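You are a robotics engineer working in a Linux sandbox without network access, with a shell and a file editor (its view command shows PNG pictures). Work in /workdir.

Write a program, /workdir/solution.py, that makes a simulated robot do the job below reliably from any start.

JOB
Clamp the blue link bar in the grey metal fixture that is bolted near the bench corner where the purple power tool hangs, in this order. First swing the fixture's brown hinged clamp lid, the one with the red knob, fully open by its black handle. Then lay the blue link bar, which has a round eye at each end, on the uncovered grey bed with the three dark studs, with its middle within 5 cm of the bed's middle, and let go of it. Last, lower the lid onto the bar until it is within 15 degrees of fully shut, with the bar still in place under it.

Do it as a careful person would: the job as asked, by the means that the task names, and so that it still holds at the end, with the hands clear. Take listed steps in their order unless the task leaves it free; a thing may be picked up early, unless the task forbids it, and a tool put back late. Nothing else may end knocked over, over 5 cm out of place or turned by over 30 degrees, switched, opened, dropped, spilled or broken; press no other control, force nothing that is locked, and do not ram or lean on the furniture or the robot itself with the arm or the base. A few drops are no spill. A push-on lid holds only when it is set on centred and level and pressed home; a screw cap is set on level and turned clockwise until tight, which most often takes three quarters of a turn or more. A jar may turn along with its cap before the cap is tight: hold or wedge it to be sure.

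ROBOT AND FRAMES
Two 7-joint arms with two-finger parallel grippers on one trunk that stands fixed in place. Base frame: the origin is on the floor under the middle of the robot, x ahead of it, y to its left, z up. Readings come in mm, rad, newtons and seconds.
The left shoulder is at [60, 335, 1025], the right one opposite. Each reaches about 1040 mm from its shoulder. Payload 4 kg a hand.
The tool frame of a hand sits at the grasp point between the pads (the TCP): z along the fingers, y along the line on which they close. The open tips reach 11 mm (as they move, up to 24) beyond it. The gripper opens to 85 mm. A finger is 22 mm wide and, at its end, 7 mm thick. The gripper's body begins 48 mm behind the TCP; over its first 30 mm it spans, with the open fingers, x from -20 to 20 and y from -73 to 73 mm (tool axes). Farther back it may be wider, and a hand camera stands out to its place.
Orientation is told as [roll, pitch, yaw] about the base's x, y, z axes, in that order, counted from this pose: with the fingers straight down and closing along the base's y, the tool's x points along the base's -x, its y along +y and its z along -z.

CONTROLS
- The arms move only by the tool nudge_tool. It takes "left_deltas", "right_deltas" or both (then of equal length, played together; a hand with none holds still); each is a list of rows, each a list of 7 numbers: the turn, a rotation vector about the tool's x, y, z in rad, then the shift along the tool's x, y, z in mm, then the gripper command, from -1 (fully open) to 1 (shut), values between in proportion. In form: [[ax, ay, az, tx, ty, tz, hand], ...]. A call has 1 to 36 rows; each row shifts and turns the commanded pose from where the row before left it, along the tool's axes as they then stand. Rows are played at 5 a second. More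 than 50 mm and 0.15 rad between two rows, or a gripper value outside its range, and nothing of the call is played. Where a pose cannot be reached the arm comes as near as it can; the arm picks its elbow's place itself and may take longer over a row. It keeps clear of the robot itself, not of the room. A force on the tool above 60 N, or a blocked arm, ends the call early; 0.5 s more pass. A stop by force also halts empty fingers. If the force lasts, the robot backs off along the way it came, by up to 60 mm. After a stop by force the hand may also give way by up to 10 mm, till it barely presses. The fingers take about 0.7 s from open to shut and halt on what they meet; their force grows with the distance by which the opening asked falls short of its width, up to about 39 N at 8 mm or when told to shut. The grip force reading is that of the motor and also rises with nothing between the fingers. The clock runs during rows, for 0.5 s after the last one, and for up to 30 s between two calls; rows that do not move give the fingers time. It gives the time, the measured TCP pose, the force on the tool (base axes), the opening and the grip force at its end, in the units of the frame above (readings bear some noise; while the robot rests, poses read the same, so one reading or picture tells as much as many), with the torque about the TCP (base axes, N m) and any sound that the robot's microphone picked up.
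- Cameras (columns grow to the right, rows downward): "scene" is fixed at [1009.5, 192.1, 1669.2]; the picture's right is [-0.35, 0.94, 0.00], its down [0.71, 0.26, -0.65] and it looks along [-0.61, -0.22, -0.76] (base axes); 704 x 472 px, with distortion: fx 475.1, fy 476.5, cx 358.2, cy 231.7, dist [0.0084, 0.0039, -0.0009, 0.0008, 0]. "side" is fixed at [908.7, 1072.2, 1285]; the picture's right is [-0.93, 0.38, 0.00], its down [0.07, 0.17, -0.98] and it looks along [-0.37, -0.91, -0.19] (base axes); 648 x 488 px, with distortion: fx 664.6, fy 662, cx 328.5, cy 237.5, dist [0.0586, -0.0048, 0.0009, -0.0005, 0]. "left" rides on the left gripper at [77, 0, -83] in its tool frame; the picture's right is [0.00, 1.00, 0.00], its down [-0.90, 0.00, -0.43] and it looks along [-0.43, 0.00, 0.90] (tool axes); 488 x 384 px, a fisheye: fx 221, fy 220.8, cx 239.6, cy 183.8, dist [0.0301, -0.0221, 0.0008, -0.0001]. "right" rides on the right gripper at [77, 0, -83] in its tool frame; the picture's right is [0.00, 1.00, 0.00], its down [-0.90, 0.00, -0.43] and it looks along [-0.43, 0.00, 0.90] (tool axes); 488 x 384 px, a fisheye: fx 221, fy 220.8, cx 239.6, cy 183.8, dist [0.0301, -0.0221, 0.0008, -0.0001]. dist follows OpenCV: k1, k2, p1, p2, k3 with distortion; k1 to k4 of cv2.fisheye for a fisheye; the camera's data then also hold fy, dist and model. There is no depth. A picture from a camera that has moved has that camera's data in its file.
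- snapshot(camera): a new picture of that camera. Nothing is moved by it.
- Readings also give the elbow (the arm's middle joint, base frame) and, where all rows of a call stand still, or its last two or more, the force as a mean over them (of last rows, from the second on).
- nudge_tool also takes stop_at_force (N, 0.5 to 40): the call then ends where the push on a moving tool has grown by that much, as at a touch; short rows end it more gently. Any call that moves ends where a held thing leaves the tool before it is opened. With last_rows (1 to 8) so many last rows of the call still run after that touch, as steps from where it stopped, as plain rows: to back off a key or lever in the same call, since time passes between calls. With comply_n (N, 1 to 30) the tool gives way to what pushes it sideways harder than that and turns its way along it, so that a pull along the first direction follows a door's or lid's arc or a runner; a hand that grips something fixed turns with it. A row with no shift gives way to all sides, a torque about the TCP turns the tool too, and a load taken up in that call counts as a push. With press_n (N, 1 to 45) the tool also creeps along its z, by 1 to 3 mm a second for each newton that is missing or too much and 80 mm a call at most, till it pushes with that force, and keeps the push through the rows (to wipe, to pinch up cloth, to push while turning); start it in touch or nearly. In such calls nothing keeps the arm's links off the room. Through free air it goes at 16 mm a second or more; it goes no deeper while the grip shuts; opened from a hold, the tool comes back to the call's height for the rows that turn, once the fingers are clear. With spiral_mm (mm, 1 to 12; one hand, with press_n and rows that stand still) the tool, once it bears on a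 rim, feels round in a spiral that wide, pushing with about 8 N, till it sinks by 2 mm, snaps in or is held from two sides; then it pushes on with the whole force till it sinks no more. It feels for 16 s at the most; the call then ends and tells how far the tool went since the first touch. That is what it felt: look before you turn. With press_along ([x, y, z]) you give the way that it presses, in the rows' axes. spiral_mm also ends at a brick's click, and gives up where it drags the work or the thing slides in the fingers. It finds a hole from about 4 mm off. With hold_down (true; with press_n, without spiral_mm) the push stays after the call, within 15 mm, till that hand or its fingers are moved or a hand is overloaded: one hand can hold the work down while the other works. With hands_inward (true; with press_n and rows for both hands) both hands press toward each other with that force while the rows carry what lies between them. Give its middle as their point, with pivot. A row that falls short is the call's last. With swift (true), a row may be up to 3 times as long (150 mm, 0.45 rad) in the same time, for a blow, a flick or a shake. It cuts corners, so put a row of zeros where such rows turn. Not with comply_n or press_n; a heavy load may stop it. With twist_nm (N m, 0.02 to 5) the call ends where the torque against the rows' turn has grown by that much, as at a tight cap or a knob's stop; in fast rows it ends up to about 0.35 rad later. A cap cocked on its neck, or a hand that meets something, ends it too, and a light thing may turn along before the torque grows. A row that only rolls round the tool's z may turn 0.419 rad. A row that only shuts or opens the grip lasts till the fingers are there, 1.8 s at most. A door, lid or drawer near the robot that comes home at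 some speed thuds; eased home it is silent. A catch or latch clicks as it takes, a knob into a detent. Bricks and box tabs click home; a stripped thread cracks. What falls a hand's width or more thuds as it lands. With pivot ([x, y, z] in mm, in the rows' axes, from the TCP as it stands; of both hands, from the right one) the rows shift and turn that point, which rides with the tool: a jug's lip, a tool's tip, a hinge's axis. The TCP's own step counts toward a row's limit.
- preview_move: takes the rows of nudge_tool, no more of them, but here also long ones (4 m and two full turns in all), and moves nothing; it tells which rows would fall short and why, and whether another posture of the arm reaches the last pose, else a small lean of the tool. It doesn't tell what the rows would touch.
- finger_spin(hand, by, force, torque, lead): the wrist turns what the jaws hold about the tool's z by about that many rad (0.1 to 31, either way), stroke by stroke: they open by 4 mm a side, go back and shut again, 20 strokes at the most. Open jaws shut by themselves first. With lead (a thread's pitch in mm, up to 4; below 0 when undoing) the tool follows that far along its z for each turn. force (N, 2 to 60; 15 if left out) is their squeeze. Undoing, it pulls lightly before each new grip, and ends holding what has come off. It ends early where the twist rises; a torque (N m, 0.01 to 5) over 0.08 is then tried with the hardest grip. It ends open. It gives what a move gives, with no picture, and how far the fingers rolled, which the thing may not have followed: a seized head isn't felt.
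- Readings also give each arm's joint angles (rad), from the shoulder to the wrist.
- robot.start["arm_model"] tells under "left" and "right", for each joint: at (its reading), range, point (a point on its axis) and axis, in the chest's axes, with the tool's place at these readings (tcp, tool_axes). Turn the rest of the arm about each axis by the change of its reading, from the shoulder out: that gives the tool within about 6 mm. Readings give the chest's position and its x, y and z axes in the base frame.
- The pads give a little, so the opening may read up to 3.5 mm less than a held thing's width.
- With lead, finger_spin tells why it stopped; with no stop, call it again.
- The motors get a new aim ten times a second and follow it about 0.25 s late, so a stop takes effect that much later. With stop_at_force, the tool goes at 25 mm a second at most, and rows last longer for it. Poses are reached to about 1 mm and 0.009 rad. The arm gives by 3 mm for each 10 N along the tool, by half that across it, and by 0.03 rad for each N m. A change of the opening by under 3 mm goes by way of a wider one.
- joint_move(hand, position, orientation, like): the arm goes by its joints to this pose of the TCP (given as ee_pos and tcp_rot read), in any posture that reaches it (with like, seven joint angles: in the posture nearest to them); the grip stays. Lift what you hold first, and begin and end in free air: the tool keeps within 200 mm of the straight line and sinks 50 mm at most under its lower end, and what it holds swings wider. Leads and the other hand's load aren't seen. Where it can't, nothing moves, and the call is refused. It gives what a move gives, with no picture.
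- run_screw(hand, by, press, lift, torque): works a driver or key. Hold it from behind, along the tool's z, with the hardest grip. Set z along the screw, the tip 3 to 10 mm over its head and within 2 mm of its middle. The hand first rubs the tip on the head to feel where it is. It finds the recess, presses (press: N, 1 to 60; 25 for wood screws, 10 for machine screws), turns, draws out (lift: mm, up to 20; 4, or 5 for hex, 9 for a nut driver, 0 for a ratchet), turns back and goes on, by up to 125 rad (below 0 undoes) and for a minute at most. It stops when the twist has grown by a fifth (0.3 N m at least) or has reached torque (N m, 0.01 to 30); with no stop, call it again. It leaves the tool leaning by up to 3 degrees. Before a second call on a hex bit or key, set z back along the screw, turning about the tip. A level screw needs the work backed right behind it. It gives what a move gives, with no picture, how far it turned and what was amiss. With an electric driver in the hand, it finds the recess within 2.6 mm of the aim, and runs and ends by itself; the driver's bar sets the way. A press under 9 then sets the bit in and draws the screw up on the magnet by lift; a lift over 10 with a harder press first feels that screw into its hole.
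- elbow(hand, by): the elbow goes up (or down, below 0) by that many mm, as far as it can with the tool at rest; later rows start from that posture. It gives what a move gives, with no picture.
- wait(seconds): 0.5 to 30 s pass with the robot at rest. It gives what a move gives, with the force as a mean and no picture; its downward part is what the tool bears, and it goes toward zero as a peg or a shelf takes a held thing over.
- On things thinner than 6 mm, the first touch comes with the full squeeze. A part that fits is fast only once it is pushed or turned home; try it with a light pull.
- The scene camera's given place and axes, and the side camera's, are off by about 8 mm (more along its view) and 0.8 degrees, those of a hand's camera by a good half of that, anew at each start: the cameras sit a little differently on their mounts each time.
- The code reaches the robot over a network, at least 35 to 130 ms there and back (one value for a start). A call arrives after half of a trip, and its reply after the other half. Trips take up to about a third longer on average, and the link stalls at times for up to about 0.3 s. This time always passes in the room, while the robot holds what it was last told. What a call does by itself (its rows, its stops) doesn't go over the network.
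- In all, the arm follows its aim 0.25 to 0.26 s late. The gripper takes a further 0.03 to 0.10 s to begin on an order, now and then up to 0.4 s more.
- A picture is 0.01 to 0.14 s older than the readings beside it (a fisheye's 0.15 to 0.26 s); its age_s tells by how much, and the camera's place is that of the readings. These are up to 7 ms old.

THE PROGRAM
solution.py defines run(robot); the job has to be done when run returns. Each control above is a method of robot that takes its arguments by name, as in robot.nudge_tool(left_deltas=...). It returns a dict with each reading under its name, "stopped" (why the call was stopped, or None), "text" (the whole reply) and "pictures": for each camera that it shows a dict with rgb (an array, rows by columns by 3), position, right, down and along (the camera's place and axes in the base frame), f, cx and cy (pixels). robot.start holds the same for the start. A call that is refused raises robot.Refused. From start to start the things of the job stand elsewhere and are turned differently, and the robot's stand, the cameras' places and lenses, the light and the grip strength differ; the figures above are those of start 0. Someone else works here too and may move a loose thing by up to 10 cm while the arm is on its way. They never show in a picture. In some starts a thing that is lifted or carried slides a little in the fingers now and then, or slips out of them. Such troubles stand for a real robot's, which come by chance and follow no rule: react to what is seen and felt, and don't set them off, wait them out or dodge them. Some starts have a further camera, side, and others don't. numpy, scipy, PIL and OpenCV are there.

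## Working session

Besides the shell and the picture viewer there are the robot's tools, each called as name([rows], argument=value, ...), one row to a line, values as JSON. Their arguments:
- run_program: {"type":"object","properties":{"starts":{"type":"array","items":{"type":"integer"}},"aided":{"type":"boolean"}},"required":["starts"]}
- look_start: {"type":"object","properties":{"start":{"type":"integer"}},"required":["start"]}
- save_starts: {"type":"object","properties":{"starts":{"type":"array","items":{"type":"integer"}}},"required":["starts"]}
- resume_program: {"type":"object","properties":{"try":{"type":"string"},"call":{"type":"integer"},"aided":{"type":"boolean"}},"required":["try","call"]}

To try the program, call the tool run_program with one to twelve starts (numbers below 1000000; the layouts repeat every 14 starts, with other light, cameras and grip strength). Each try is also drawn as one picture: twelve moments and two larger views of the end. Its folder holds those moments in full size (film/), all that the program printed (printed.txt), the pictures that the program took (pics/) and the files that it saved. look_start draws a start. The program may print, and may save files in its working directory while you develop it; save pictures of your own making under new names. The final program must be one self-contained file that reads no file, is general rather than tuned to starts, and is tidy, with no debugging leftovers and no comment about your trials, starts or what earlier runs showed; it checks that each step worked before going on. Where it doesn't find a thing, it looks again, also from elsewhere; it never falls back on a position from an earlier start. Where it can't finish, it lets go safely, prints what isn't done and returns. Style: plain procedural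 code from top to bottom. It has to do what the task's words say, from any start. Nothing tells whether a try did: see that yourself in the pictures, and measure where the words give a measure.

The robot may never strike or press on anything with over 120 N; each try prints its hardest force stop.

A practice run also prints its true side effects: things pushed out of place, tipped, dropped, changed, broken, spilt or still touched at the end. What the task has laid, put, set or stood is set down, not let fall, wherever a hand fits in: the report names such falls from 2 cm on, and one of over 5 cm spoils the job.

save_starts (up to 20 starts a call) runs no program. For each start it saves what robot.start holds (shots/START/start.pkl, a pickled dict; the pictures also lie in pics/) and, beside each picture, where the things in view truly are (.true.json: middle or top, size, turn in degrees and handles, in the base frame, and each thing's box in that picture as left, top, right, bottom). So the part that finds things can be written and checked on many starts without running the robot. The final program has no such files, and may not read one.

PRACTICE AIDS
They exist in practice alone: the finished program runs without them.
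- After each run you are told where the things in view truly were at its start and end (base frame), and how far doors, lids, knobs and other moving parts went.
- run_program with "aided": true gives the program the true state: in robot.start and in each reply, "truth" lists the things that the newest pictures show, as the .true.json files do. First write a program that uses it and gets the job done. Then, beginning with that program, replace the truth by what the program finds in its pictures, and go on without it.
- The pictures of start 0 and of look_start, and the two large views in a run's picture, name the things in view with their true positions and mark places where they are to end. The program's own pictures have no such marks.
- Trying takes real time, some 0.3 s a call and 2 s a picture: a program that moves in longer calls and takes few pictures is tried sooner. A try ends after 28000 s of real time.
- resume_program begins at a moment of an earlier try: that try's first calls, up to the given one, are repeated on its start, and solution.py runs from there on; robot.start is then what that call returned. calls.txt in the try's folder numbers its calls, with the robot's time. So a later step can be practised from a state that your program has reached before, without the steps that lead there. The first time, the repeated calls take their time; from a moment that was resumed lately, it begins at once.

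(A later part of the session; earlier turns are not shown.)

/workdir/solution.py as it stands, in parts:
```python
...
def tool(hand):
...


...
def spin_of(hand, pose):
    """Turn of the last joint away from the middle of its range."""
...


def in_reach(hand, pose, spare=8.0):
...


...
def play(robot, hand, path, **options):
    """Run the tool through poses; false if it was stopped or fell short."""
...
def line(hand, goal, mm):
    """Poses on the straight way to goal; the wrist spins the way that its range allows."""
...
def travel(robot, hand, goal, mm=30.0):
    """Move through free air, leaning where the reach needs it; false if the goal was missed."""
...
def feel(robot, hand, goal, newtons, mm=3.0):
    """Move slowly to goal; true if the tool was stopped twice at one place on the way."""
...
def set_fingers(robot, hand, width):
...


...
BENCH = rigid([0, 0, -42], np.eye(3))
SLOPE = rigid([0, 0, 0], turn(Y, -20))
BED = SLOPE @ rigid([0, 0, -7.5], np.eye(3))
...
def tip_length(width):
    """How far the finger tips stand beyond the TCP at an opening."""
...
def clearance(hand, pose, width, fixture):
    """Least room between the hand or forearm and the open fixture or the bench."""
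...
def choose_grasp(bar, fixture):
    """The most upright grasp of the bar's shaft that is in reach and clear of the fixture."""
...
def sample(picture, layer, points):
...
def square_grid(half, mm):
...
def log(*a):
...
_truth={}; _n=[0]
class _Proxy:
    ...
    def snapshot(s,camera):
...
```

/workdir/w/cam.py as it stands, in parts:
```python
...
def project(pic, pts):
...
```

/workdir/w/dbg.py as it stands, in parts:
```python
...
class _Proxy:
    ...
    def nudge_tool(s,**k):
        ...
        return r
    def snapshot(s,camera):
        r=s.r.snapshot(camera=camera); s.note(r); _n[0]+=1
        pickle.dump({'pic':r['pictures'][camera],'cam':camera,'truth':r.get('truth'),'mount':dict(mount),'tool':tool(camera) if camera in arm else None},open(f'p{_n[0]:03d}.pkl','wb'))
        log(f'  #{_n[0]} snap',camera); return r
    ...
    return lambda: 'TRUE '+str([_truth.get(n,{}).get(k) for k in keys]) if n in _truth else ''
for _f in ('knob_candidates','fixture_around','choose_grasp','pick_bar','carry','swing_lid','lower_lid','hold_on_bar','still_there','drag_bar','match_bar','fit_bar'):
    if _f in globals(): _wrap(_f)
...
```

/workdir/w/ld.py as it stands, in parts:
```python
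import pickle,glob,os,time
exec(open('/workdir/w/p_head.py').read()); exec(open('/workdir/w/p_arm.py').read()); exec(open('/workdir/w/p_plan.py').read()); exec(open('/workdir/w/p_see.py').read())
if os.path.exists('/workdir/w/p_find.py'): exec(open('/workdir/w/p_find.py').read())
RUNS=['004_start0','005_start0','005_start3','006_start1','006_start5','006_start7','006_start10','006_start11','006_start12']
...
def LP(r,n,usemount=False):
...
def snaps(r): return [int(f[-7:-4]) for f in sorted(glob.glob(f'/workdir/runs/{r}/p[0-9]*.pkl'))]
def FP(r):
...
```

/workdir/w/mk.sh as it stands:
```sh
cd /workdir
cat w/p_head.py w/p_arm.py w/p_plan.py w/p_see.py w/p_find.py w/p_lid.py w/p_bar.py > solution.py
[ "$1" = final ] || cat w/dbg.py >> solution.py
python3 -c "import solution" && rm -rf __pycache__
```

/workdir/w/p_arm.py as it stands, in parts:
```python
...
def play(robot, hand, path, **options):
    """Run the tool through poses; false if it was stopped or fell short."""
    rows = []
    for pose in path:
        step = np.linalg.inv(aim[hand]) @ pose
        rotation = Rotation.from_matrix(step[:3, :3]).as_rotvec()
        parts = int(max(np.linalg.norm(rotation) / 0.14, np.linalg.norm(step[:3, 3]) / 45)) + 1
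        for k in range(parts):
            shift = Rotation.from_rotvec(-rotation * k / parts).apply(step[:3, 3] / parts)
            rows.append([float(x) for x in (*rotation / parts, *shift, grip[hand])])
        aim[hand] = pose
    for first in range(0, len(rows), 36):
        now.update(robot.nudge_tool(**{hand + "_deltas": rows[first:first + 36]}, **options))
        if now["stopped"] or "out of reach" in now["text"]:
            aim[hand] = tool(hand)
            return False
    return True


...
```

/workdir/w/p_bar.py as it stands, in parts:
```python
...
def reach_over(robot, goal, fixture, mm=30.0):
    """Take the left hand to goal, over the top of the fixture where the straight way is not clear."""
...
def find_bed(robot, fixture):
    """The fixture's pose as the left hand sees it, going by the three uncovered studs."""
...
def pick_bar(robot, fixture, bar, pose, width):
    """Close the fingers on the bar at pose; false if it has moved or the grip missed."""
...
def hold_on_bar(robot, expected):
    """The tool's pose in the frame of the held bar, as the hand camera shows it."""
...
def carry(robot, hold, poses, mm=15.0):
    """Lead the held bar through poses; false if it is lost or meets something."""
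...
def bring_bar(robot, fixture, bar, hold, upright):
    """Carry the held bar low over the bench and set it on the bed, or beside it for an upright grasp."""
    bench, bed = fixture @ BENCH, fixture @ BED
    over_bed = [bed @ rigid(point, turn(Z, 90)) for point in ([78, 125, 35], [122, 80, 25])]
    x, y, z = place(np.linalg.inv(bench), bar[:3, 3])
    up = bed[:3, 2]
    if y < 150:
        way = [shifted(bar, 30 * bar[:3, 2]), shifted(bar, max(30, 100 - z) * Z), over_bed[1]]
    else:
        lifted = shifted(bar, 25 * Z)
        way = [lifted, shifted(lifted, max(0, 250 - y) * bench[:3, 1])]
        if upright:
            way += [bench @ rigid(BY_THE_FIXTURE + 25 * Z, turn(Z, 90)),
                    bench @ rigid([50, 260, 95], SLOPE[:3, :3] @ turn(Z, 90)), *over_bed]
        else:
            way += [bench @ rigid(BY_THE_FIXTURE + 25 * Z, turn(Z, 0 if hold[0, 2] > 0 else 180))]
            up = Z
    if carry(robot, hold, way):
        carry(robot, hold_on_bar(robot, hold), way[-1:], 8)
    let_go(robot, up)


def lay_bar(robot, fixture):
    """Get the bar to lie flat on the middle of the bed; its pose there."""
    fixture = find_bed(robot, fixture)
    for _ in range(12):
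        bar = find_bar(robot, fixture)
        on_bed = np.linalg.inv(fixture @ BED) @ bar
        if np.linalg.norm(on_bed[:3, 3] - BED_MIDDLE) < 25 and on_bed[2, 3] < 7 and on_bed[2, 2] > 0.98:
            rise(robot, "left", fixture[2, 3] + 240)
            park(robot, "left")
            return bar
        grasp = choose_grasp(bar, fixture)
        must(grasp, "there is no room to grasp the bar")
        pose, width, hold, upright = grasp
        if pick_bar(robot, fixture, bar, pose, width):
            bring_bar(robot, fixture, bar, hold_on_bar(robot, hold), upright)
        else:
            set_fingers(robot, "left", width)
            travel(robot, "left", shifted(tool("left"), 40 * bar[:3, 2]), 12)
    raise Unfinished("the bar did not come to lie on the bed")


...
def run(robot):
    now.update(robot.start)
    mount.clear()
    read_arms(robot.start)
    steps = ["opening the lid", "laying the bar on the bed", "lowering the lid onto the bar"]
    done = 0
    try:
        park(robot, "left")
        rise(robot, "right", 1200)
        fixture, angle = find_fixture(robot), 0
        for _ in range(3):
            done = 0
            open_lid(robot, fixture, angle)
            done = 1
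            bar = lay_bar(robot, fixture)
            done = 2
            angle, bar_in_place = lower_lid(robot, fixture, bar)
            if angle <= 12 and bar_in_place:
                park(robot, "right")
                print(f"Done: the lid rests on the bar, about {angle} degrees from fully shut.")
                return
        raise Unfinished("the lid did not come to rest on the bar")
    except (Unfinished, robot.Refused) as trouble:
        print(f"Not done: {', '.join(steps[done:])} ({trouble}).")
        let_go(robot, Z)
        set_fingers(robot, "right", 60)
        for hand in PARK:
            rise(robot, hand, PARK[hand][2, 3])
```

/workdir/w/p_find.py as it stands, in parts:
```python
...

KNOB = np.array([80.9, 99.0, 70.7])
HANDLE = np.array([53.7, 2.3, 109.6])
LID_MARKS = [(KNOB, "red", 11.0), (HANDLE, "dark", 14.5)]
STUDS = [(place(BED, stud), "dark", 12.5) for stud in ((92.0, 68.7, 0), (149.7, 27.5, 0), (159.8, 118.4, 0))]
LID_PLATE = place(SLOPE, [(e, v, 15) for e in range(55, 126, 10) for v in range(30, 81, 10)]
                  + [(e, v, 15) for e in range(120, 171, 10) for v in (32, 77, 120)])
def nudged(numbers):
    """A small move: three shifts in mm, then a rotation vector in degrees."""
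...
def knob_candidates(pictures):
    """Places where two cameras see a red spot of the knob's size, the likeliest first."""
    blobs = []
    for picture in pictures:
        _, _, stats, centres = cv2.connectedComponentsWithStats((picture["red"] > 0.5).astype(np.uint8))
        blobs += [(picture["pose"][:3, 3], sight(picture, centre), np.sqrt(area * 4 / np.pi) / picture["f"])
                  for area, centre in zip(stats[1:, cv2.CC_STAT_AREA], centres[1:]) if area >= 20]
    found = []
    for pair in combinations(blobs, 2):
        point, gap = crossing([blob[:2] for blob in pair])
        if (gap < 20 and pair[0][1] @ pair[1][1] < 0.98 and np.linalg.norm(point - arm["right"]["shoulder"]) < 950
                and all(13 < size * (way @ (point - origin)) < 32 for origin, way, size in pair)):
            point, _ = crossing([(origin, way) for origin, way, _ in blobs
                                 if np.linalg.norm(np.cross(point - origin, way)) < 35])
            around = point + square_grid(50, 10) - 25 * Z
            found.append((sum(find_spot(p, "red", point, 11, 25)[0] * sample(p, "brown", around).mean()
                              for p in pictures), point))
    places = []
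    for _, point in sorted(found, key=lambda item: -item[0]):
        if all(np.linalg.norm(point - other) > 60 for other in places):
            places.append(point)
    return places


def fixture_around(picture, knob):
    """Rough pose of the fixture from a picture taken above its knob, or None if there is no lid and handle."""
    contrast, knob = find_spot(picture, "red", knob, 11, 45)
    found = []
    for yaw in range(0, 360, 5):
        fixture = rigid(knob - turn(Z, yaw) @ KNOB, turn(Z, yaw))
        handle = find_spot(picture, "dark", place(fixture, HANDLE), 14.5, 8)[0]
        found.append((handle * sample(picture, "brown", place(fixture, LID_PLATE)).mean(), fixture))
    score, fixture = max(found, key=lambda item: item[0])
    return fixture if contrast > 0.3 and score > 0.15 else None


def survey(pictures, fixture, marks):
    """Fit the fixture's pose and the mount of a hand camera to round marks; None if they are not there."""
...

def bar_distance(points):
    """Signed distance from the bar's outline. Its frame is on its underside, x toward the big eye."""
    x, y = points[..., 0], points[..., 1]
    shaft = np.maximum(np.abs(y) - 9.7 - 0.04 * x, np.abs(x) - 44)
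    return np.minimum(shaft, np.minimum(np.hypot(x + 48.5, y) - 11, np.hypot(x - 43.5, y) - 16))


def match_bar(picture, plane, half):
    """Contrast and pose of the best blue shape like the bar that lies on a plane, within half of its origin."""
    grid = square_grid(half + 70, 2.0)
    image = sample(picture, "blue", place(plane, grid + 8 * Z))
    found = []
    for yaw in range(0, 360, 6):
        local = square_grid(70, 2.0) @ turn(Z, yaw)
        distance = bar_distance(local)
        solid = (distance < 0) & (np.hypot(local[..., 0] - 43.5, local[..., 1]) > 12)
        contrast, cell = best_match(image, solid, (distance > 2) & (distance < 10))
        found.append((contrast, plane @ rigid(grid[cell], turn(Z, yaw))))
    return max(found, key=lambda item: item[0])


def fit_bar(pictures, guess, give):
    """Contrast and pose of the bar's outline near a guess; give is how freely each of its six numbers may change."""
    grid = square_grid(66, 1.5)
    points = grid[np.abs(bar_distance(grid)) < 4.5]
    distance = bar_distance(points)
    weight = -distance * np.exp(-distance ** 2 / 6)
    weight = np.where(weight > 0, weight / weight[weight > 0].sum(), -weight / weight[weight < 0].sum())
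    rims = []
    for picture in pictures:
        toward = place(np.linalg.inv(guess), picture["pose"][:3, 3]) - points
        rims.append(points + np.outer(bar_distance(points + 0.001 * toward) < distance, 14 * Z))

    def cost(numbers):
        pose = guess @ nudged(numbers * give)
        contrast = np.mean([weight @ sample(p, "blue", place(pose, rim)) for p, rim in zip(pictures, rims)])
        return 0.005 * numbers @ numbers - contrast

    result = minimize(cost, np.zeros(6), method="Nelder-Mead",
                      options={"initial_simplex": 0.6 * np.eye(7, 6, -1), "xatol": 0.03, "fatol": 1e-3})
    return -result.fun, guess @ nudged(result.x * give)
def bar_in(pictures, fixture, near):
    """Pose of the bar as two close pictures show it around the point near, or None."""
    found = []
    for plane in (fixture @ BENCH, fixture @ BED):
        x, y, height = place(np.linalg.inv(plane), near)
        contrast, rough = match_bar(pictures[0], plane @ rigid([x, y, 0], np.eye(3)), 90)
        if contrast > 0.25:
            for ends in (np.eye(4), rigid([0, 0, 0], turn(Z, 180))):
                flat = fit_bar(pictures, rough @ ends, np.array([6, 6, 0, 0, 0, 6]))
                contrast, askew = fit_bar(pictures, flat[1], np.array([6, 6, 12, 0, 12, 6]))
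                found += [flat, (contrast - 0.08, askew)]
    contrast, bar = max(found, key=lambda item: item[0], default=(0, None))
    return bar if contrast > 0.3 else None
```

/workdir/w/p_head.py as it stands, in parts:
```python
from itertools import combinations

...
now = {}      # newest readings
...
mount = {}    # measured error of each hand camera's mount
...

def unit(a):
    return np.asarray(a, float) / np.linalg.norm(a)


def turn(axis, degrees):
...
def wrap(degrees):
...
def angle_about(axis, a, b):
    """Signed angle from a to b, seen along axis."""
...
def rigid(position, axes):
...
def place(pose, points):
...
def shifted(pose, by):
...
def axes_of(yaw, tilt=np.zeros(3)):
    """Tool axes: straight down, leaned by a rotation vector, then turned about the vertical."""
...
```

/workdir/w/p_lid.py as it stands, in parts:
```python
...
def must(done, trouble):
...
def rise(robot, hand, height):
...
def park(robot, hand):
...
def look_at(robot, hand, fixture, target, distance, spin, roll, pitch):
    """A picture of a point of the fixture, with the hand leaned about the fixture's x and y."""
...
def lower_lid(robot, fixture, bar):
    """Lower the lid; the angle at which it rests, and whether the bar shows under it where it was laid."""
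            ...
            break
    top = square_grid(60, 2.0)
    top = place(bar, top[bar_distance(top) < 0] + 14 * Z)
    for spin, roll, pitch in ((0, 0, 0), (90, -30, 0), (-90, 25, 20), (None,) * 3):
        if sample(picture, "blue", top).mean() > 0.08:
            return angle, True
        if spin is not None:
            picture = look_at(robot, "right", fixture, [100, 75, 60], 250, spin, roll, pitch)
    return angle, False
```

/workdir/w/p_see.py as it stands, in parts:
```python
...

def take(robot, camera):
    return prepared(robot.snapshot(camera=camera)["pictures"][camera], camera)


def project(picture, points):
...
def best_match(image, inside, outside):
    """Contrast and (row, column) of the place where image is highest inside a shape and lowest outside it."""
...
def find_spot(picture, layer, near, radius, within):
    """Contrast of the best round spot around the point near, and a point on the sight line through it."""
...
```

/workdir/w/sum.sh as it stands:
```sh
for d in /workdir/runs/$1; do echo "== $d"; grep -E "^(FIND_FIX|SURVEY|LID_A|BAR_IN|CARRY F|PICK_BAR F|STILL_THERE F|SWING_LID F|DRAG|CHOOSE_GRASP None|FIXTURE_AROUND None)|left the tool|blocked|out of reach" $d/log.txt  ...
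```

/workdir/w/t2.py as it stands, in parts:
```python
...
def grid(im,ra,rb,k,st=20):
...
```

```bash
cd /workdir; cat > w/ed.py <<'E'
def sub(f,a,b):
    f='/workdir/w/'+f; s=open(f).read(); assert s.count(a)==1,(f,a,s.count(a)); open(f,'w').write(s.replace(a,b))
E
python3 - <<'E'
exec(open('/workdir/w/ed.py').read())
sub('p_find.py','[80.9, 99.0, 70.7]','[81.4, 99.2, 70.7]')
sub('p_find.py','[53.7, 2.3, 109.6]','[53.3, 4.7, 113.8]')
sub('p_find.py','((92.0, 68.7, 0), (149.7, 27.5, 0), (159.8, 118.4, 0))','((92.3, 68.8, 0), (150.4, 27.4, 0), (160.1, 119.2, 0))')
sub('p_lid.py','''    top = square_grid(60, 2.0)
    top = place(bar, top[bar_distance(top) < 0] + 14 * Z)
    for spin, roll, pitch in ((0, 0, 0), (90, -30, 0), (-90, 25, 20), (None,) * 3):
        if sample(picture, "blue", top).mean() > 0.08:
            return angle, True
        if spin is not None:
            picture = look_at(robot, "right", fixture, [100, 75, 60], 250, spin, roll, pitch)
    return angle, False
''','''    grid = square_grid(64, 2.0)
    footprint = place(bar, grid[bar_distance(grid) < 3] + 10 * Z)
    for view in ((0, 0, 30), (0, -25, 0), (0, 30, 0)):
        if sample(picture, "blue", footprint).mean() > 0.04:
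            break
        picture = look_at(robot, "right", fixture, [100, 75, 60], 250, *view)
    return angle, sample(picture, "blue", footprint).mean() > 0.04
''')
sub('p_bar.py','[122, 80, 25]','[122, 84, 25]')
sub('p_bar.py','''def lay_bar(''','''def drag_bar(robot, fixture, bar):
    """Draw a bar that lies too near the fixture away from it under the closed finger tips."""
    choices = []
    for along, yaw, roll in product((0, -25, 20), range(0, 360, 30), (0, -15, -30)):
        axes = turn(fixture[:3, 0], roll) @ axes_of(yaw)
        pose = rigid(place(bar, [along, 0, 14]) - tip_length(0) * axes[:, 2], axes)
        if in_reach("left", shifted(pose, 50 * Z)) and abs(spin_of("left", pose)) < 140:
            room = min(clearance("left", shifted(pose, height * Z), 0, fixture) for height in (0, 25, 50))
            choices.append((min(room, 10) - abs(along) / 10 - abs(roll) / 5, room, pose))
    _, room, pose = max(choices, key=lambda item: item[0], default=(0, -1, None))
    must(room > 0, "the hand cannot get at the bar")
    set_fingers(robot, "left", 0)
    if reach_over(robot, shifted(pose, 30 * Z), fixture) and feel(robot, "left", shifted(pose, -12 * Z), 4):
        play(robot, "left", line("left", shifted(tool("left"), 60 * fixture[:3, 1]), 4), press_n=7)
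    rise(robot, "left", tool("left")[2, 3] + 50)
    set_fingers(robot, "left", 40)


def lay_bar(''')
sub('p_bar.py','''        must(grasp, "there is no room to grasp the bar")
''','''        if grasp is None:
            drag_bar(robot, fixture, bar)
            continue
''')
sub('p_head.py','import combinations','import combinations, product')
sub('p_bar.py','''    """Get the bar to lie flat on the middle of the bed; its pose there."""
    fixture = find_bed(robot, fixture)
''','''    """Get the bar to lie flat on the middle of the bed; its pose there."""
''')
sub('p_bar.py','''            rise(robot, "left", fixture[2, 3] + 240)
            park(robot, "left")
            return bar
''','''            return bar
''')
sub('p_bar.py','''            bar = lay_bar(robot, fixture)
''','''            bar = lay_bar(robot, find_bed(robot, fixture))
            park(robot, "left")
''')
E
cat > w/hook.py <<'E'

# ==== TEST HOOK: release the bar at chosen points, then let the program recover
_lay=lay_bar
def lay_bar(robot,fixture):
    bar=_lay(robot,fixture)
    bench,bed=fixture@BENCH,fixture@BED
    for sc in SCEN:
        try:
            pose,width,hold,up=choose_grasp(bar,fixture)
            if not pick_bar(robot,fixture,bar,pose,width): log('HOOK no pick'); bar=_lay(robot,fixture); continue
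            hold=hold_on_bar(robot,hold)
            path=[bed@rigid([122,84,25],turn(Z,90)),bed@rigid([78,125,35],turn(Z,90)),bench@rigid([50,260,95],SLOPE[:3,:3]@turn(Z,90))]
            if np.isscalar(sc):
                k=int(sc); f=sc-k
                way=path[:k+1]+[shifted(path[k],f*(path[k+1][:3,3]-path[k][:3,3]))]
            else:
                way=path+[bench@rigid([45,270,sc[3]],turn(Z,sc[2])),bench@rigid([sc[0],sc[1],sc[3]],turn(Z,sc[2]))]
            ok=carry(robot,hold,way)
            set_fingers(robot,'left',40)
            robot.snapshot(camera='scene')
            t=_truth['link arm']
            log('HOOK drop',sc,ok,place(np.linalg.inv(fixture),way[-1][:3,3]).round(),'->',place(np.linalg.inv(fixture),t['centre']).round(),t['yaw']+45,t['tilt'])
            travel(robot,'left',shifted(tool('left'),40*bed[:3,2]),8)
            bar=_lay(robot,fixture); log('HOOK recovered')
        except Unfinished as e:
            log('HOOK FAILED',e); raise
    return bar
E
bash w/mk.sh; (echo "SCEN=[0.3,0.7,1.6,1.4,1.2,1.0]"; cat w/hook.py) >> solution.py; sed -i 's/^for d in/for d in/; s/(FIND_FIX|SURVEY|LID_A/(HOOK|FIND_FIX|SURVEY|LID_A/' w/sum.sh
```

```text
(no output)
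```

run_program(starts=[106], aided=true)

```text
start 106: the program ran to its end; ended at 405 s after 299 calls; force stops 0; side effects: none; picture: runs/009_start106/film.png
truly, at the start (base frame, mm): near fixture clamp middle [554.0, -39.0, 988.0], turned to -0.0 degrees (shut 0.0, open 95.0); link arm middle [707.0, 180.0, 907.0], turned 140.0 degrees; near fixture middle [606.0, -50.0, 970.0], turned -45.0 degrees; purple nutrunner bit middle [280.0, -209.0, 889.0], turned to 0.0 degrees (shut 0.0, open 360.0); near fixture swing stop middle [712.0, -23.0, 1043.0], turned to -90.0 degrees (shut -90.0, open 0.0); sensor lead middle [694.0, -128.0, 931.0]; angle nutrunner middle [436.0, -365.0, 826.0], turned -45.0 degrees; blue link arm bush middle [674.0, 207.0, 920.0], slid to 0.0 (shut 0.0, open 10.0)
truly, at the end (base frame, mm): near fixture clamp middle [547.0, -33.0, 999.0], turned to 10.4 degrees (shut 0.0, open 95.0); link arm middle [598.0, -52.0, 988.0], turned -133.0 degrees; near fixture middle [606.0, -50.0, 970.0], turned -45.0 degrees; purple nutrunner bit middle [280.0, -209.0, 889.0], turned to 0.0 degrees (shut 0.0, open 360.0); angle nutrunner middle [436.0, -365.0, 826.0], turned -45.0 degrees; blue link arm bush middle [577.0, -92.0, 994.0], slid to 0.0 (shut 0.0, open 10.0); purple nutrunner trigger middle [523.0, -452.0, 857.0], turned to -0.0 degrees (shut 0.0, open 8.0)
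truly, parts that move: near fixture clamp turns from 0 (shut) to 95 (open) degrees: -0 at the start, -0 to 95 on the way, 10.4 at the end; purple nutrunner bit turns from 0 (shut) to 360 (open) degrees: 0 at the start, 0 to 0 on the way, 0 at the end; near fixture swing stop turns from -90 (shut) to 0 (open) degrees: -90 at the start, -90 to -90 on the way, -90 at the end; blue link arm bush slides from 0 (shut) to 10 (open) mm: 0 at the start, 0 to 0 on the way, 0 at the end; purple nutrunner trigger turns from 0 (shut) to 8 (open) degrees: -0 at the start, -0 to -0 on the way, -0 at the end
Done: the lid rests on the bar, about 11 degrees from fully shut.
```

```bash
cd /workdir; bash w/sum.sh '009_*'
```

```text
== /workdir/runs/009_start106
SURVEY [[470.2,-37.2,938.8] yaw-45 tilt0] 
FIND_FIXTURE [[470.2,-37.2,938.8] yaw-45 tilt0] TRUE [[470,-36,942]]
LID_ANGLE (98,pic) TRUE [95]
SURVEY [[468.9,-35.7,947.7] yaw-44.7 tilt0]F[-2,0,9] 
BAR_IN [[707.7,178.6,905.7] yaw140.7 tilt0]F[15,321,-33] TRUE [[707,180,907],140,0]
BAR_IN [[609,-53.3,980.4] yaw43.8 tilt20]F[110,87,42] TRUE [[609,-50,982],44,21]
HOOK drop 0.3 True [95. 96. 56.] -> [ 71. 102.  22.] 142 28
BAR_IN [[592.8,-14.7,966.4] yaw94 tilt20]F[71,103,28] TRUE [[591,-13,970],97,28]
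STILL_THERE False 
PICK_BAR False 
BAR_IN [[593.4,-15.7,971.8] yaw96.9 tilt26.5]F[72,102,33] TRUE [[591,-13,970],97,28]
BAR_IN [[608.4,-53.5,980.3] yaw45.1 tilt20]F[109,86,42] TRUE [[609,-50,981],45,21]
HOOK recovered
HOOK drop 0.7 True [ 77. 113.  54.] -> [ 28. 145. -11.] 93 106
BAR_IN [[586.2,43.5,932] yaw47.2 tilt16.9]F[25,139,-7] TRUE [[591,47,937],48,106]
CHOOSE_GRASP None 
DRAG_BAR None 
BAR_IN [[627.1,87.9,905.7] yaw-134.6 tilt0]F[22,199,-33] TRUE [[629,86,914],47,90]
BAR_IN [[599.6,-54.9,978.4] yaw-138 tilt20]F[104,79,40] TRUE [[599,-54,988],-138,69]
HOOK recovered
PICK_BAR False 
HOOK no pick
BAR_IN [[595.6,-58.9,978.4] yaw-138 tilt20]F[104,73,40] TRUE [[599,-54,988],-138,69]
PICK_BAR False 
HOOK no pick
BAR_IN [[600.1,-54.7,978.5] yaw-138.3 tilt20]F[104,79,40] TRUE [[599,-54,988],-138,69]
PICK_BAR False 
HOOK no pick
BAR_IN [[595.7,-58.8,978.4] yaw-137.9 tilt20]F[104,74,40] TRUE [[599,-54,988],-138,69]
PICK_BAR False 
HOOK no pick
BAR_IN [[596,-58.4,978.4] yaw-137.8 tilt20]F[104,74,40] TRUE [[599,-54,988],-138,69]
LID_ANGLE (11,pic) TRUE [10.4]
```

```bash
cd /workdir; cat > w/odd.py <<'E'
exec(open('/workdir/w/ld.py').read())
import re,sys
def cases(r):
    L=open(f'/workdir/runs/{r}/log.txt').read().split('\n'); S=[]; out=[]
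    for l in L:
        if 'snap left' in l: S.append(int(re.search(r'#(\d+)',l).group(1)))
        m=re.match(r'BAR_IN.*TRUE (.*)',l)
        if m: out.append((S[-NV:],eval(m.group(1))))
    return out
NV=2
if __name__=='__main__':
    r=sys.argv[1]; C=cases(r); ims=[]
    for k in map(int,sys.argv[2:]):
        S,t=C[k]; col=[]
        for n in S:
            p=LP(r,n,True); x,y=project(p,t[0]).astype(int)
            col.append(cv2.resize(cv2.getRectSubPix(p['rgb'],(150,150),(float(x),float(y)))[:,:,::-1],None,fx=2,fy=2,interpolation=cv2.INTER_CUBIC))
        ims.append(np.vstack(col))
    cv2.imwrite('w/o.png',np.hstack(ims))
E
python3 w/odd.py 009_start106 2 3 5 6 7; python3 w/t11.py '009_*' '008_*' | head -14;  grep -B8 "^DRAG" runs/009_start106/log.txt | cut -c1-150; grep "w1[0-9]\.\|w9\." runs/009_start106/log.txt | head -3 | cut -c1-120
```

```text
[[ 81.76  99.29  69.88]
 [ 53.39   4.54 112.65]]
[[ 92.4   68.69   0.34]
 [150.68  27.29   0.59]
 [160.35 119.51   1.01]]
[[ 2.03  1.53 -7.52 -0.06  0.21  0.03  0.3  -0.03  3.59  0.05 -0.07  0.14]
 [ 1.18  1.36 -9.73 -0.12 -0.06  0.19 -2.84  2.81 -4.75 -0.04  0.08 -0.12]
 [ 0.5  -1.06 -0.55  0.09  0.21 -0.08 -3.84 -1.96 -1.66  0.17  0.02 -0.04]
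 [ 2.1   1.9  -7.76 -0.16  0.23 -0.03 -0.68  0.08  4.56 -0.09  0.04  0.14]
 [ 1.14  4.02 -8.62 -0.07  0.15  0.2  -0.73 -3.33  4.97  0.16  0.26 -0.15]
 [ 5.27  0.92 -1.51 -0.16 -0.02  0.18  2.03  2.72 -1.26 -0.49  0.15  0.21]
 [ 3.84 -2.12  3.4   0.17  0.14 -0.1   6.32 -4.76 -3.93  0.14  0.37  0.04]]
0 [-0.6 -0.1] c0.75 | [0.9 0.1] c0.79 | [ 0.2 -0.1] c0.79 | [ 0.3 -0.1] c0.78 | [-0.1  0. ] c0.79
1 [-0.6 -0. ] c0.88 | [ 0.4 -0. ] c1.01 | [0.2 0.3] c1.13 | [-0.5  0.1] c0.69 | [0.  0.1] c1.05
  #176 l14 t231.9 p[23.5, 168.6, 51.8] F[-1.4, 0.2, -0.1] w0.0 j95  
  #177 l15 t234.8 p[22.8, 169.1, 28.0] F[0.4, 0.9, 0.4] w0.0 j96 4 ['stopped in row 12 (left hand): the force on the tool changed by as much as was as
  #178 l6 t236.1 p[23.3, 169.2, 27.8] F[-0.4, 0.1, 1.2] w0.0 j96 4 ['stopped in row 3 (left hand): the force on the tool changed by as much as was ask
  #179 l15 t239.6 p[23.4, 223.7, 19.0] F[-1.7, -1.5, 7.9] w0.0 j100  
  #180 l2 t240.7 p[21.0, 226.1, 63.5] F[-0.5, 0.4, -0.2] w0.0 j99  
  #181 l1 t241.4 p[24.8, 223.5, 69.0] F[0.4, -0.5, 0.8] w0.0 j98  
  #182 l1 t242.6 p[24.5, 223.3, 69.1] F[-0.3, 0.0, 0.0] w40.0 j99  
  #183 l2 t243.6 p[24.5, 223.3, 69.2] F[-0.6, -1.0, -0.3] w40.0 j99  
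DRAG_BAR None 
  #199 l1 t264.4 p[20.8, 209.2, -13.0] F[0.4, -0.7, 0.3] w13.9 j-62  
  #200 l2 t265.4 p[20.8, 209.2, -13.0] F[0.5, -0.3, 0.4] w13.9 j-62  
  #202 l3 t266.6 p[23.2, 210.5, 20.3] F[2.4, -1.7, -1.0] w13.9 j-63  
```

View /workdir/w/o.png

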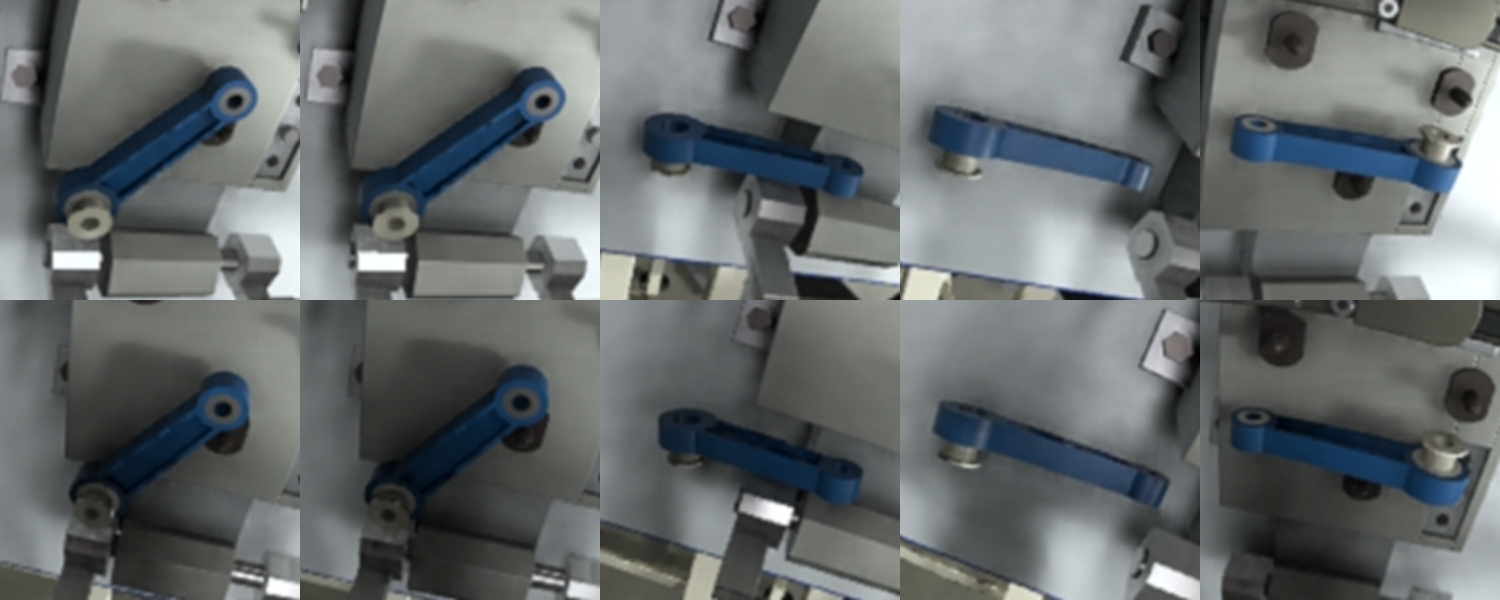

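```bash
cd /workdir; cat > w/t13.py <<'E'
exec(open('/workdir/w/ld.py').read())
import sys
_ls=least_squares
def least_squares(*a,**k):
    r=_ls(*a,**k); info.append((r.nfev,round(r.cost,1),len(r.fun)//3-2)); return r
for r in [os.path.basename(x) for a in sys.argv[1:] for x in sorted(glob.glob('runs/'+a))]:
    F=FP(r); P=[LP(r,n) for n in snaps(r)[:12]]; out=[]; info=[]
    for hand,marks,n in (('right',LID_MARKS,5),('left',STUDS,4)):
        for d in ([0,0,0],[4,-4,6],[-3,3,-6]):
            mount.clear(); G=survey([p for p in P if p['camera']==hand][:n],shifted(F,d),marks)
            out.append(f"{(G[:3,3]-F[:3,3]).round(1)}{angle_about(Z,X,G[:3,0])+45:.1f}")
    print(r[-3:],' '.join(out),info[1::6])
E
python3 w/t13.py '008_*' '009_*'
```

```text
102 [ 1.  -0.1 -0.7]-0.2 [ 1.  -0.2 -0.6]-0.2 [ 0.8 -0.3 -0.6]-0.1 [ 0.2 -0.4  0.5]0.0 [ 0.2 -0.3  0.8]0.0 [ 0.3 -0.1  0.7]-0.1 [(6, np.float64(3.6), 10), (8, np.float64(3.3), 12)]
104 [-0.6 -0.5 -0.2]-0.2 [-0.6 -0.3 -0.1]-0.3 [-0.5 -0.4 -0.2]-0.2 [ 0.  -0.7 -1.3]0.1 [-0.1 -0.7 -0.8]0.0 [ 0.  -0.6 -1.2]0.0 [(5, np.float64(1.1), 10), (4, np.float64(4.1), 12)]
106 [-0.2 -0.1  1.3]0.1 [-0.2 -0.1  1.5]0.1 [-0.2 -0.1  1.6]0.1 [ 0.2 -1.3 -0.2]0.5 [ 0.  -1.1 -0.1]0.5 [ 0.2 -0.9 -0. ]0.4 [(7, np.float64(3.5), 10), (5, np.float64(5.0), 12)]
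107 [ 0.4 -0.6 -2.9]-0.0 [ 0.4 -0.5 -2.9]-0.1 [ 0.4 -0.4 -2.8]-0.1 [-0.2 -0.3  0.9]0.0 [-0.2 -0.5  0.6]0.1 [-0.3 -0.5  0.9]0.1 [(10, np.float64(3.0), 10), (8, np.float64(3.7), 12)]
111 [0.2 0.  0.6]0.3 [0.4 0.1 0.6]0.2 [ 0.3 -0.2 -0.2]0.4 [ 0.3 -0.3 -0.3]0.4 [ 0.4 -0.2 -0.5]0.4 [ 0.4 -0.6 -0.5]0.5 [(4, np.float64(2.1), 10), (8, np.float64(4.7), 12)]
114 [-0.5  1.5  1.5]-0.4 [-0.4  1.5  1.7]-0.3 [-0.4  1.6  1.9]-0.4 [0.3 0.2 1.2]0.3 [0.4 0.3 1.3]0.2 [0.2 0.  1.1]0.3 [(6, np.float64(4.2), 10), (9, np.float64(5.2), 12)]
106 [ 0.1 -1.  -2.9]-0.2 [ 0.  -1.3 -3.1]-0.0 [ 0.2 -1.1 -2.7]-0.1 [-0.9  0.   5.4]0.3 [-1.  -0.1  5.6]0.4 [-1.2 -0.3  5.5]0.4 [(7, np.float64(4.8), 10), (6, np.float64(5.1), 12)]
```

```bash
cd /workdir; cat > w/t14.py <<'E'
exec(open('/workdir/w/ld.py').read())
for r in ('008_start106','009_start106'):
    F=FP(r); P=[LP(r,n) for n in snaps(r)[:12]]
    for hand,marks,n,e in (('right',LID_MARKS,5,[2.1,1.9,-7.7,-.16,.23,0]),('left',STUDS,4,[-.68,.08,4.56,-.09,.04,.14])):
        for p in [p for p in P if p['camera']==hand][:n]:
            p['pose']=p['pose']@nudged(np.array(e)); o=[]
            for pt,l,rad in marks:
                c,q=find_spot(p,l,place(F,pt),rad,8); o.append((p['pose'][:3,:3].T@(q-place(F,pt)))[:2].round(1).tolist())
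            K=np.linalg.inv(p['tool'])@rigid(p['position'],np.column_stack([p['right'],p['down'],p['along']]))
            print(r[:3],hand,p['age_s'],o,K[:3,3].round(1))
E
python3 w/t14.py
```

```text
008 right 0.228 [[0.5, 0.0], [0.5, -0.5]] [ 76.3  -0.5 -82.1]
008 right 0.219 [[-1.0, 0.0], [-0.5, 0.0]] [ 76.3  -0.3 -82.5]
008 right 0.23 [[0.5, 0.5], [0.5, -0.5]] [ 76.    0.6 -82.2]
008 right 0.206 [[-1.0, -0.5], [0.5, -0.5]] [ 77.5   0.7 -82.7]
008 right 0.206 [[0.4, 1.0], [0.5, 0.5]] [ 79.2   1.  -82.8]
008 left 0.223 [[0.0, 0.5], [-1.0, 0.5], [-1.0, 2.0]] [ 78.2   0.2 -82.6]
008 left 0.22 [[1.0, -0.0], [0.9, -0.5], [0.5, 0.0]] [ 76.7   0.4 -82.5]
008 left 0.227 [[-0.5, -0.0], [0.0, 0.5], [0.5, -0.5]] [ 75.9   0.2 -82.8]
008 left 0.223 [[0.5, -0.5], [1.0, -0.5], [-0.6, -1.4]] [ 76.3   0.1 -82.2]
009 right 0.231 [[0.5, 1.5], [0.8, 1.0]] [ 76.4  -0.4 -82.7]
009 right 0.219 [[-2.4, 1.5], [-2.0, 1.5]] [ 76.6  -0.5 -82.5]
009 right 0.207 [[0.5, 0.9], [0.5, 1.0]] [ 76.1   0.4 -82.7]
009 right 0.217 [[-0.5, 0.0], [0.5, 0.5]] [ 76.9   0.4 -82.9]
009 right 0.207 [[0.6, -1.9], [0.4, -2.0]] [ 77.8   0.9 -82.9]
009 left 0.243 [[-0.5, 1.0], [-1.0, 0.9], [-1.0, 2.0]] [ 78.1   0.5 -82.9]
009 left 0.24 [[-0.5, 0.5], [-0.5, 0.0], [-1.6, 0.9]] [ 76.4   0.8 -82.4]
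009 left 0.227 [[-0.9, -1.9], [-1.5, -2.0], [-0.7, -2.7]] [ 76.2  -0.  -81.7]
009 left 0.23 [[0.9, 2.4], [1.0, 2.5], [0.2, 1.9]] [ 77.2  -0.5 -82.1]
```

```bash
cd /workdir; python3 - <<'E'
exec(open('/workdir/w/ed.py').read())
sub('p_see.py','''def take(robot, camera):
''','''def take(robot, camera):
    """A new picture, taken once the arms have settled."""
    now.update(robot.wait(seconds=0.8))
''')
s=open('w/p_find.py').read()
a=s.index('def bar_distance(')
s=s[:a]+'''def bar_distance(points):
    """Signed distance from the bar's outline. Its frame: origin in its middle, x to the big eye, z to the bush."""
    x, y = points[..., 0], points[..., 1]
    shaft = np.maximum(np.abs(y) - 9.7 - 0.04 * x, np.abs(x) - 44)
    return np.minimum(shaft, np.minimum(np.hypot(x + 48.5, y) - 11, np.hypot(x - 43.5, y) - 16))


def match_bar(picture, plane, half):
    """Contrast and pose of the blue shape most like the bar that lies on a plane, within half of its origin."""
    grid = square_grid(half + 70, 2.0) + HALF_THICKNESS * Z
    image = sample(picture, "blue", place(plane, grid))
    found = []
    for yaw in range(0, 360, 6):
        local = square_grid(70, 2.0) @ turn(Z, yaw)
        distance = bar_distance(local)
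        solid = (distance < 0) & (np.hypot(local[..., 0] - 43.5, local[..., 1]) > 12)
        contrast, cell = best_match(image, solid, (distance > 2) & (distance < 10))
        found.append((contrast, plane @ rigid(grid[cell], turn(Z, yaw))))
    return max(found, key=first)


def bar_borders(camera):
    """Points along the borders of the bar's blue as seen from camera, with weights: plus inside, minus outside."""
    facing = unit(camera * [0, 1, 1])
    sheet = square_grid(72, 1.5)[26:-26] @ np.array([X, np.cross(facing, X), facing])
    ahead = (sheet - camera) / np.linalg.norm(sheet - camera, axis=-1, keepdims=True)
    points = sheet[:, :, None] + np.arange(-27, 27, 1.5)[:, None] * ahead[:, :, None]
    x, y, z = np.moveaxis(points, -1, 0)
    body = (bar_distance(points) < 0) & (np.abs(z) < HALF_THICKNESS)
    pale = ((np.hypot(x - 43.5, y) < 11.5) & (z > 0) & (z < 19)) | (body & (np.hypot(x + 48.5, y) < 7))
    nearest = np.argmax(body | pale, axis=2)[..., None]
    blue = np.take_along_axis(body & ~pale, nearest, axis=2)[..., 0].astype(np.float32)
    weight = cv2.GaussianBlur(blue, (0, 0), 0.6) - cv2.GaussianBlur(blue, (0, 0), 2.5)
    used = np.abs(weight) > 0.04
    weight = weight[used]
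    return sheet[used], weight / np.where(weight > 0, weight[weight > 0].sum(), -weight[weight < 0].sum())


def fit_bar(pictures, guess, give):
    """Contrast and pose of the bar near a guess; give tells how freely each number of nudged may change."""
    borders = [bar_borders(place(np.linalg.inv(guess), p["pose"][:3, 3])) for p in pictures]
    freedoms = np.diag(give)[np.nonzero(give)].astype(float)

    def cost(numbers):
        pose = guess @ nudged(numbers @ freedoms)
        return 0.005 * numbers @ numbers - np.mean([weight @ sample(p, "blue", place(pose, points))
                                                    for p, (points, weight) in zip(pictures, borders)])

    count = len(freedoms)
    result = minimize(cost, np.zeros(count), method="Nelder-Mead",
                      options={"initial_simplex": 0.6 * np.eye(count + 1, count, -1), "xatol": 0.05, "fatol": 0.002})
    return -result.fun, guess @ nudged(result.x @ freedoms)


def bar_in(pictures, fixture, near):
    """Pose of the bar as close pictures show it around the point near: flat, or else askew or rolled; or None."""
    ends = [nudged([0, 0, 0, 0, 0, yaw]) for yaw in (0, 180)]
    flat = []
    for plane in (fixture @ BENCH, fixture @ BED):
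        middle = place(np.linalg.inv(plane), near) * [1, 1, 0]
        _, rough = match_bar(pictures[0], plane @ rigid(middle, np.eye(3)), 90)
        flat += [fit_bar(pictures, rough @ end, [6, 6, 0, 0, 0, 6]) for end in ends]
    _, axis = max((fit_bar(pictures, bar @ nudged([0, 0, 0, 0, pitch, 0]), [8, 8, 15, 0, 15, 8])
                   for _, bar in flat for pitch in (-25, 0, 25)), key=first)
    askew = max((fit_bar(pictures, axis @ end @ nudged([0, 0, 0, roll, 0, 0]), [6, 6, 6, 0, 8, 8])
                 for end in ends for roll in range(0, 360, 30)), key=first)
    contrast, bar = max(flat + [(askew[0] - 0.06, askew[1])], key=first)
    return bar if contrast > 0.3 else None
'''
s=s.replace('max(found, key=lambda item: item[0])','max(found, key=first)').replace('sorted(found, key=lambda item: -item[0])','sorted(found, key=first, reverse=True)')
s=s.replace('''LID_PLATE =''','''HALF_THICKNESS = 7.0
LID_PLATE =''')
open('w/p_find.py','w').write(s)
sub('p_head.py','''def unit(a):''','''def first(item):
    return item[0]


def unit(a):''')
sub('p_arm.py','''    for first in range(0, len(rows), 36):
        now.update(robot.nudge_tool(**{hand + "_deltas": rows[first:first + 36]}, **options))''','''    for k in range(0, len(rows), 36):
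        now.update(robot.nudge_tool(**{hand + "_deltas": rows[k:k + 36]}, **options))''')
sub('dbg.py','''    def snapshot(s''','''    def wait(s,**k):
        _n[0]+=1; return s.r.wait(**k)
    def snapshot(s''')
sub('dbg.py',""",'match_bar','fit_bar')""",""",'match_bar','seated')""")
E
cat > w/t15.py <<'E'
exec(open('/workdir/w/odd.py').read().split("if __name__")[0])
_fb=fit_bar
def fit_bar(*a):
    r=_fb(*a); rec.append((a[2][2]==0,r[0])); return r
for r in [os.path.basename(x) for a in sys.argv[1:] for x in sorted(glob.glob('runs/'+a))]:
    F=FP(r)
    for S,t in cases(r):
        P=[LP(r,n,True) for n in S]; t0=time.time(); rec=[]
        Q=bar_in(P,F,np.array(t[0])+[5,-5,0])
        if Q is None: print(r,S,'None'); continue
        print(r[-7:],S,(Q[:3,3]-t[0]).round(),'yaw',round(wrap(angle_about(Z,X,Q[:3,0])-t[1])),'tilt',round(np.degrees(np.arccos(Q[2,2]))),t[2],'flat %.2f askew %.2f'%(max(c for f,c in rec if f),max(c for f,c in rec[-24:])),round(time.time()-t0,1))
E
python3 w/t15.py '009_*' '008_*'
```

```text
tart106 [52, 55] [ 1. -2.  0.] yaw 0 tilt 0 0 flat 0.65 askew 0.69 2.2
tart106 [84, 86] [-3. -2. -1.] yaw -1 tilt 20 21 flat 0.71 askew 0.77 2.2
tart106 [109, 111] [-1. -0.  1.] yaw -1 tilt 25 28 flat 0.63 askew 0.75 2.2
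tart106 [121, 123] [ 1. -0.  8.] yaw 0 tilt 27 28 flat 0.51 askew 0.83 2.1
tart106 [147, 149] [-3. -2. -0.] yaw 0 tilt 20 21 flat 0.74 askew 0.80 2.3
tart106 [171, 173] [-2. -1.  4.] yaw -1 tilt 109 106 flat 0.45 askew 0.67 1.9
tart106 [186, 188] [ -9.  -1. -25.] yaw 3 tilt 119 90 flat 0.33 askew 0.69 2.4
tart106 [218, 220] [0. 1. 4.] yaw 1 tilt 73 69 flat 0.40 askew 0.71 2.2
tart106 [231, 233] [-2. -1.  4.] yaw 0 tilt 71 69 flat 0.35 askew 0.72 2.1
tart106 [244, 246] [0. 0. 7.] yaw 1 tilt 72 69 flat 0.40 askew 0.75 2.2
tart106 [257, 259] [-2. -1.  3.] yaw 0 tilt 70 69 flat 0.37 askew 0.75 2.0
tart106 [270, 272] [-2. -0.  1.] yaw 1 tilt 71 69 flat 0.41 askew 0.70 2.3/workdir/w/t15.py:11: RuntimeWarning: invalid value encountered in arccos
  print(r[-7:],S,(Q[:3,3]-t[0]).round(),'yaw',round(wrap(angle_about(Z,X,Q[:3,0])-t[1])),'tilt',round(np.degrees(np.arccos(Q[2,2]))),t[2],'flat %.2f askew %.2f'%(max(c for f,c in rec if f),max(c for f,c in rec[-24:])),round(time.time()-t0,1))
Traceback (most recent call last):
  File "/workdir/w/t15.py", line 11, in <module>
    print(r[-7:],S,(Q[:3,3]-t[0]).round(),'yaw',round(wrap(angle_about(Z,X,Q[:3,0])-t[1])),'tilt',round(np.degrees(np.arccos(Q[2,2]))),t[2],'flat %.2f askew %.2f'%(max(c for f,c in rec if f),max(c for f,c in rec[-24:])),round(time.time()-t0,1))
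                                                                                                  ~~~~~^^^^^^^^^^^^^^^^^^^^^^^^^^^^^^^
ValueError: cannot convert float NaN to integer
```

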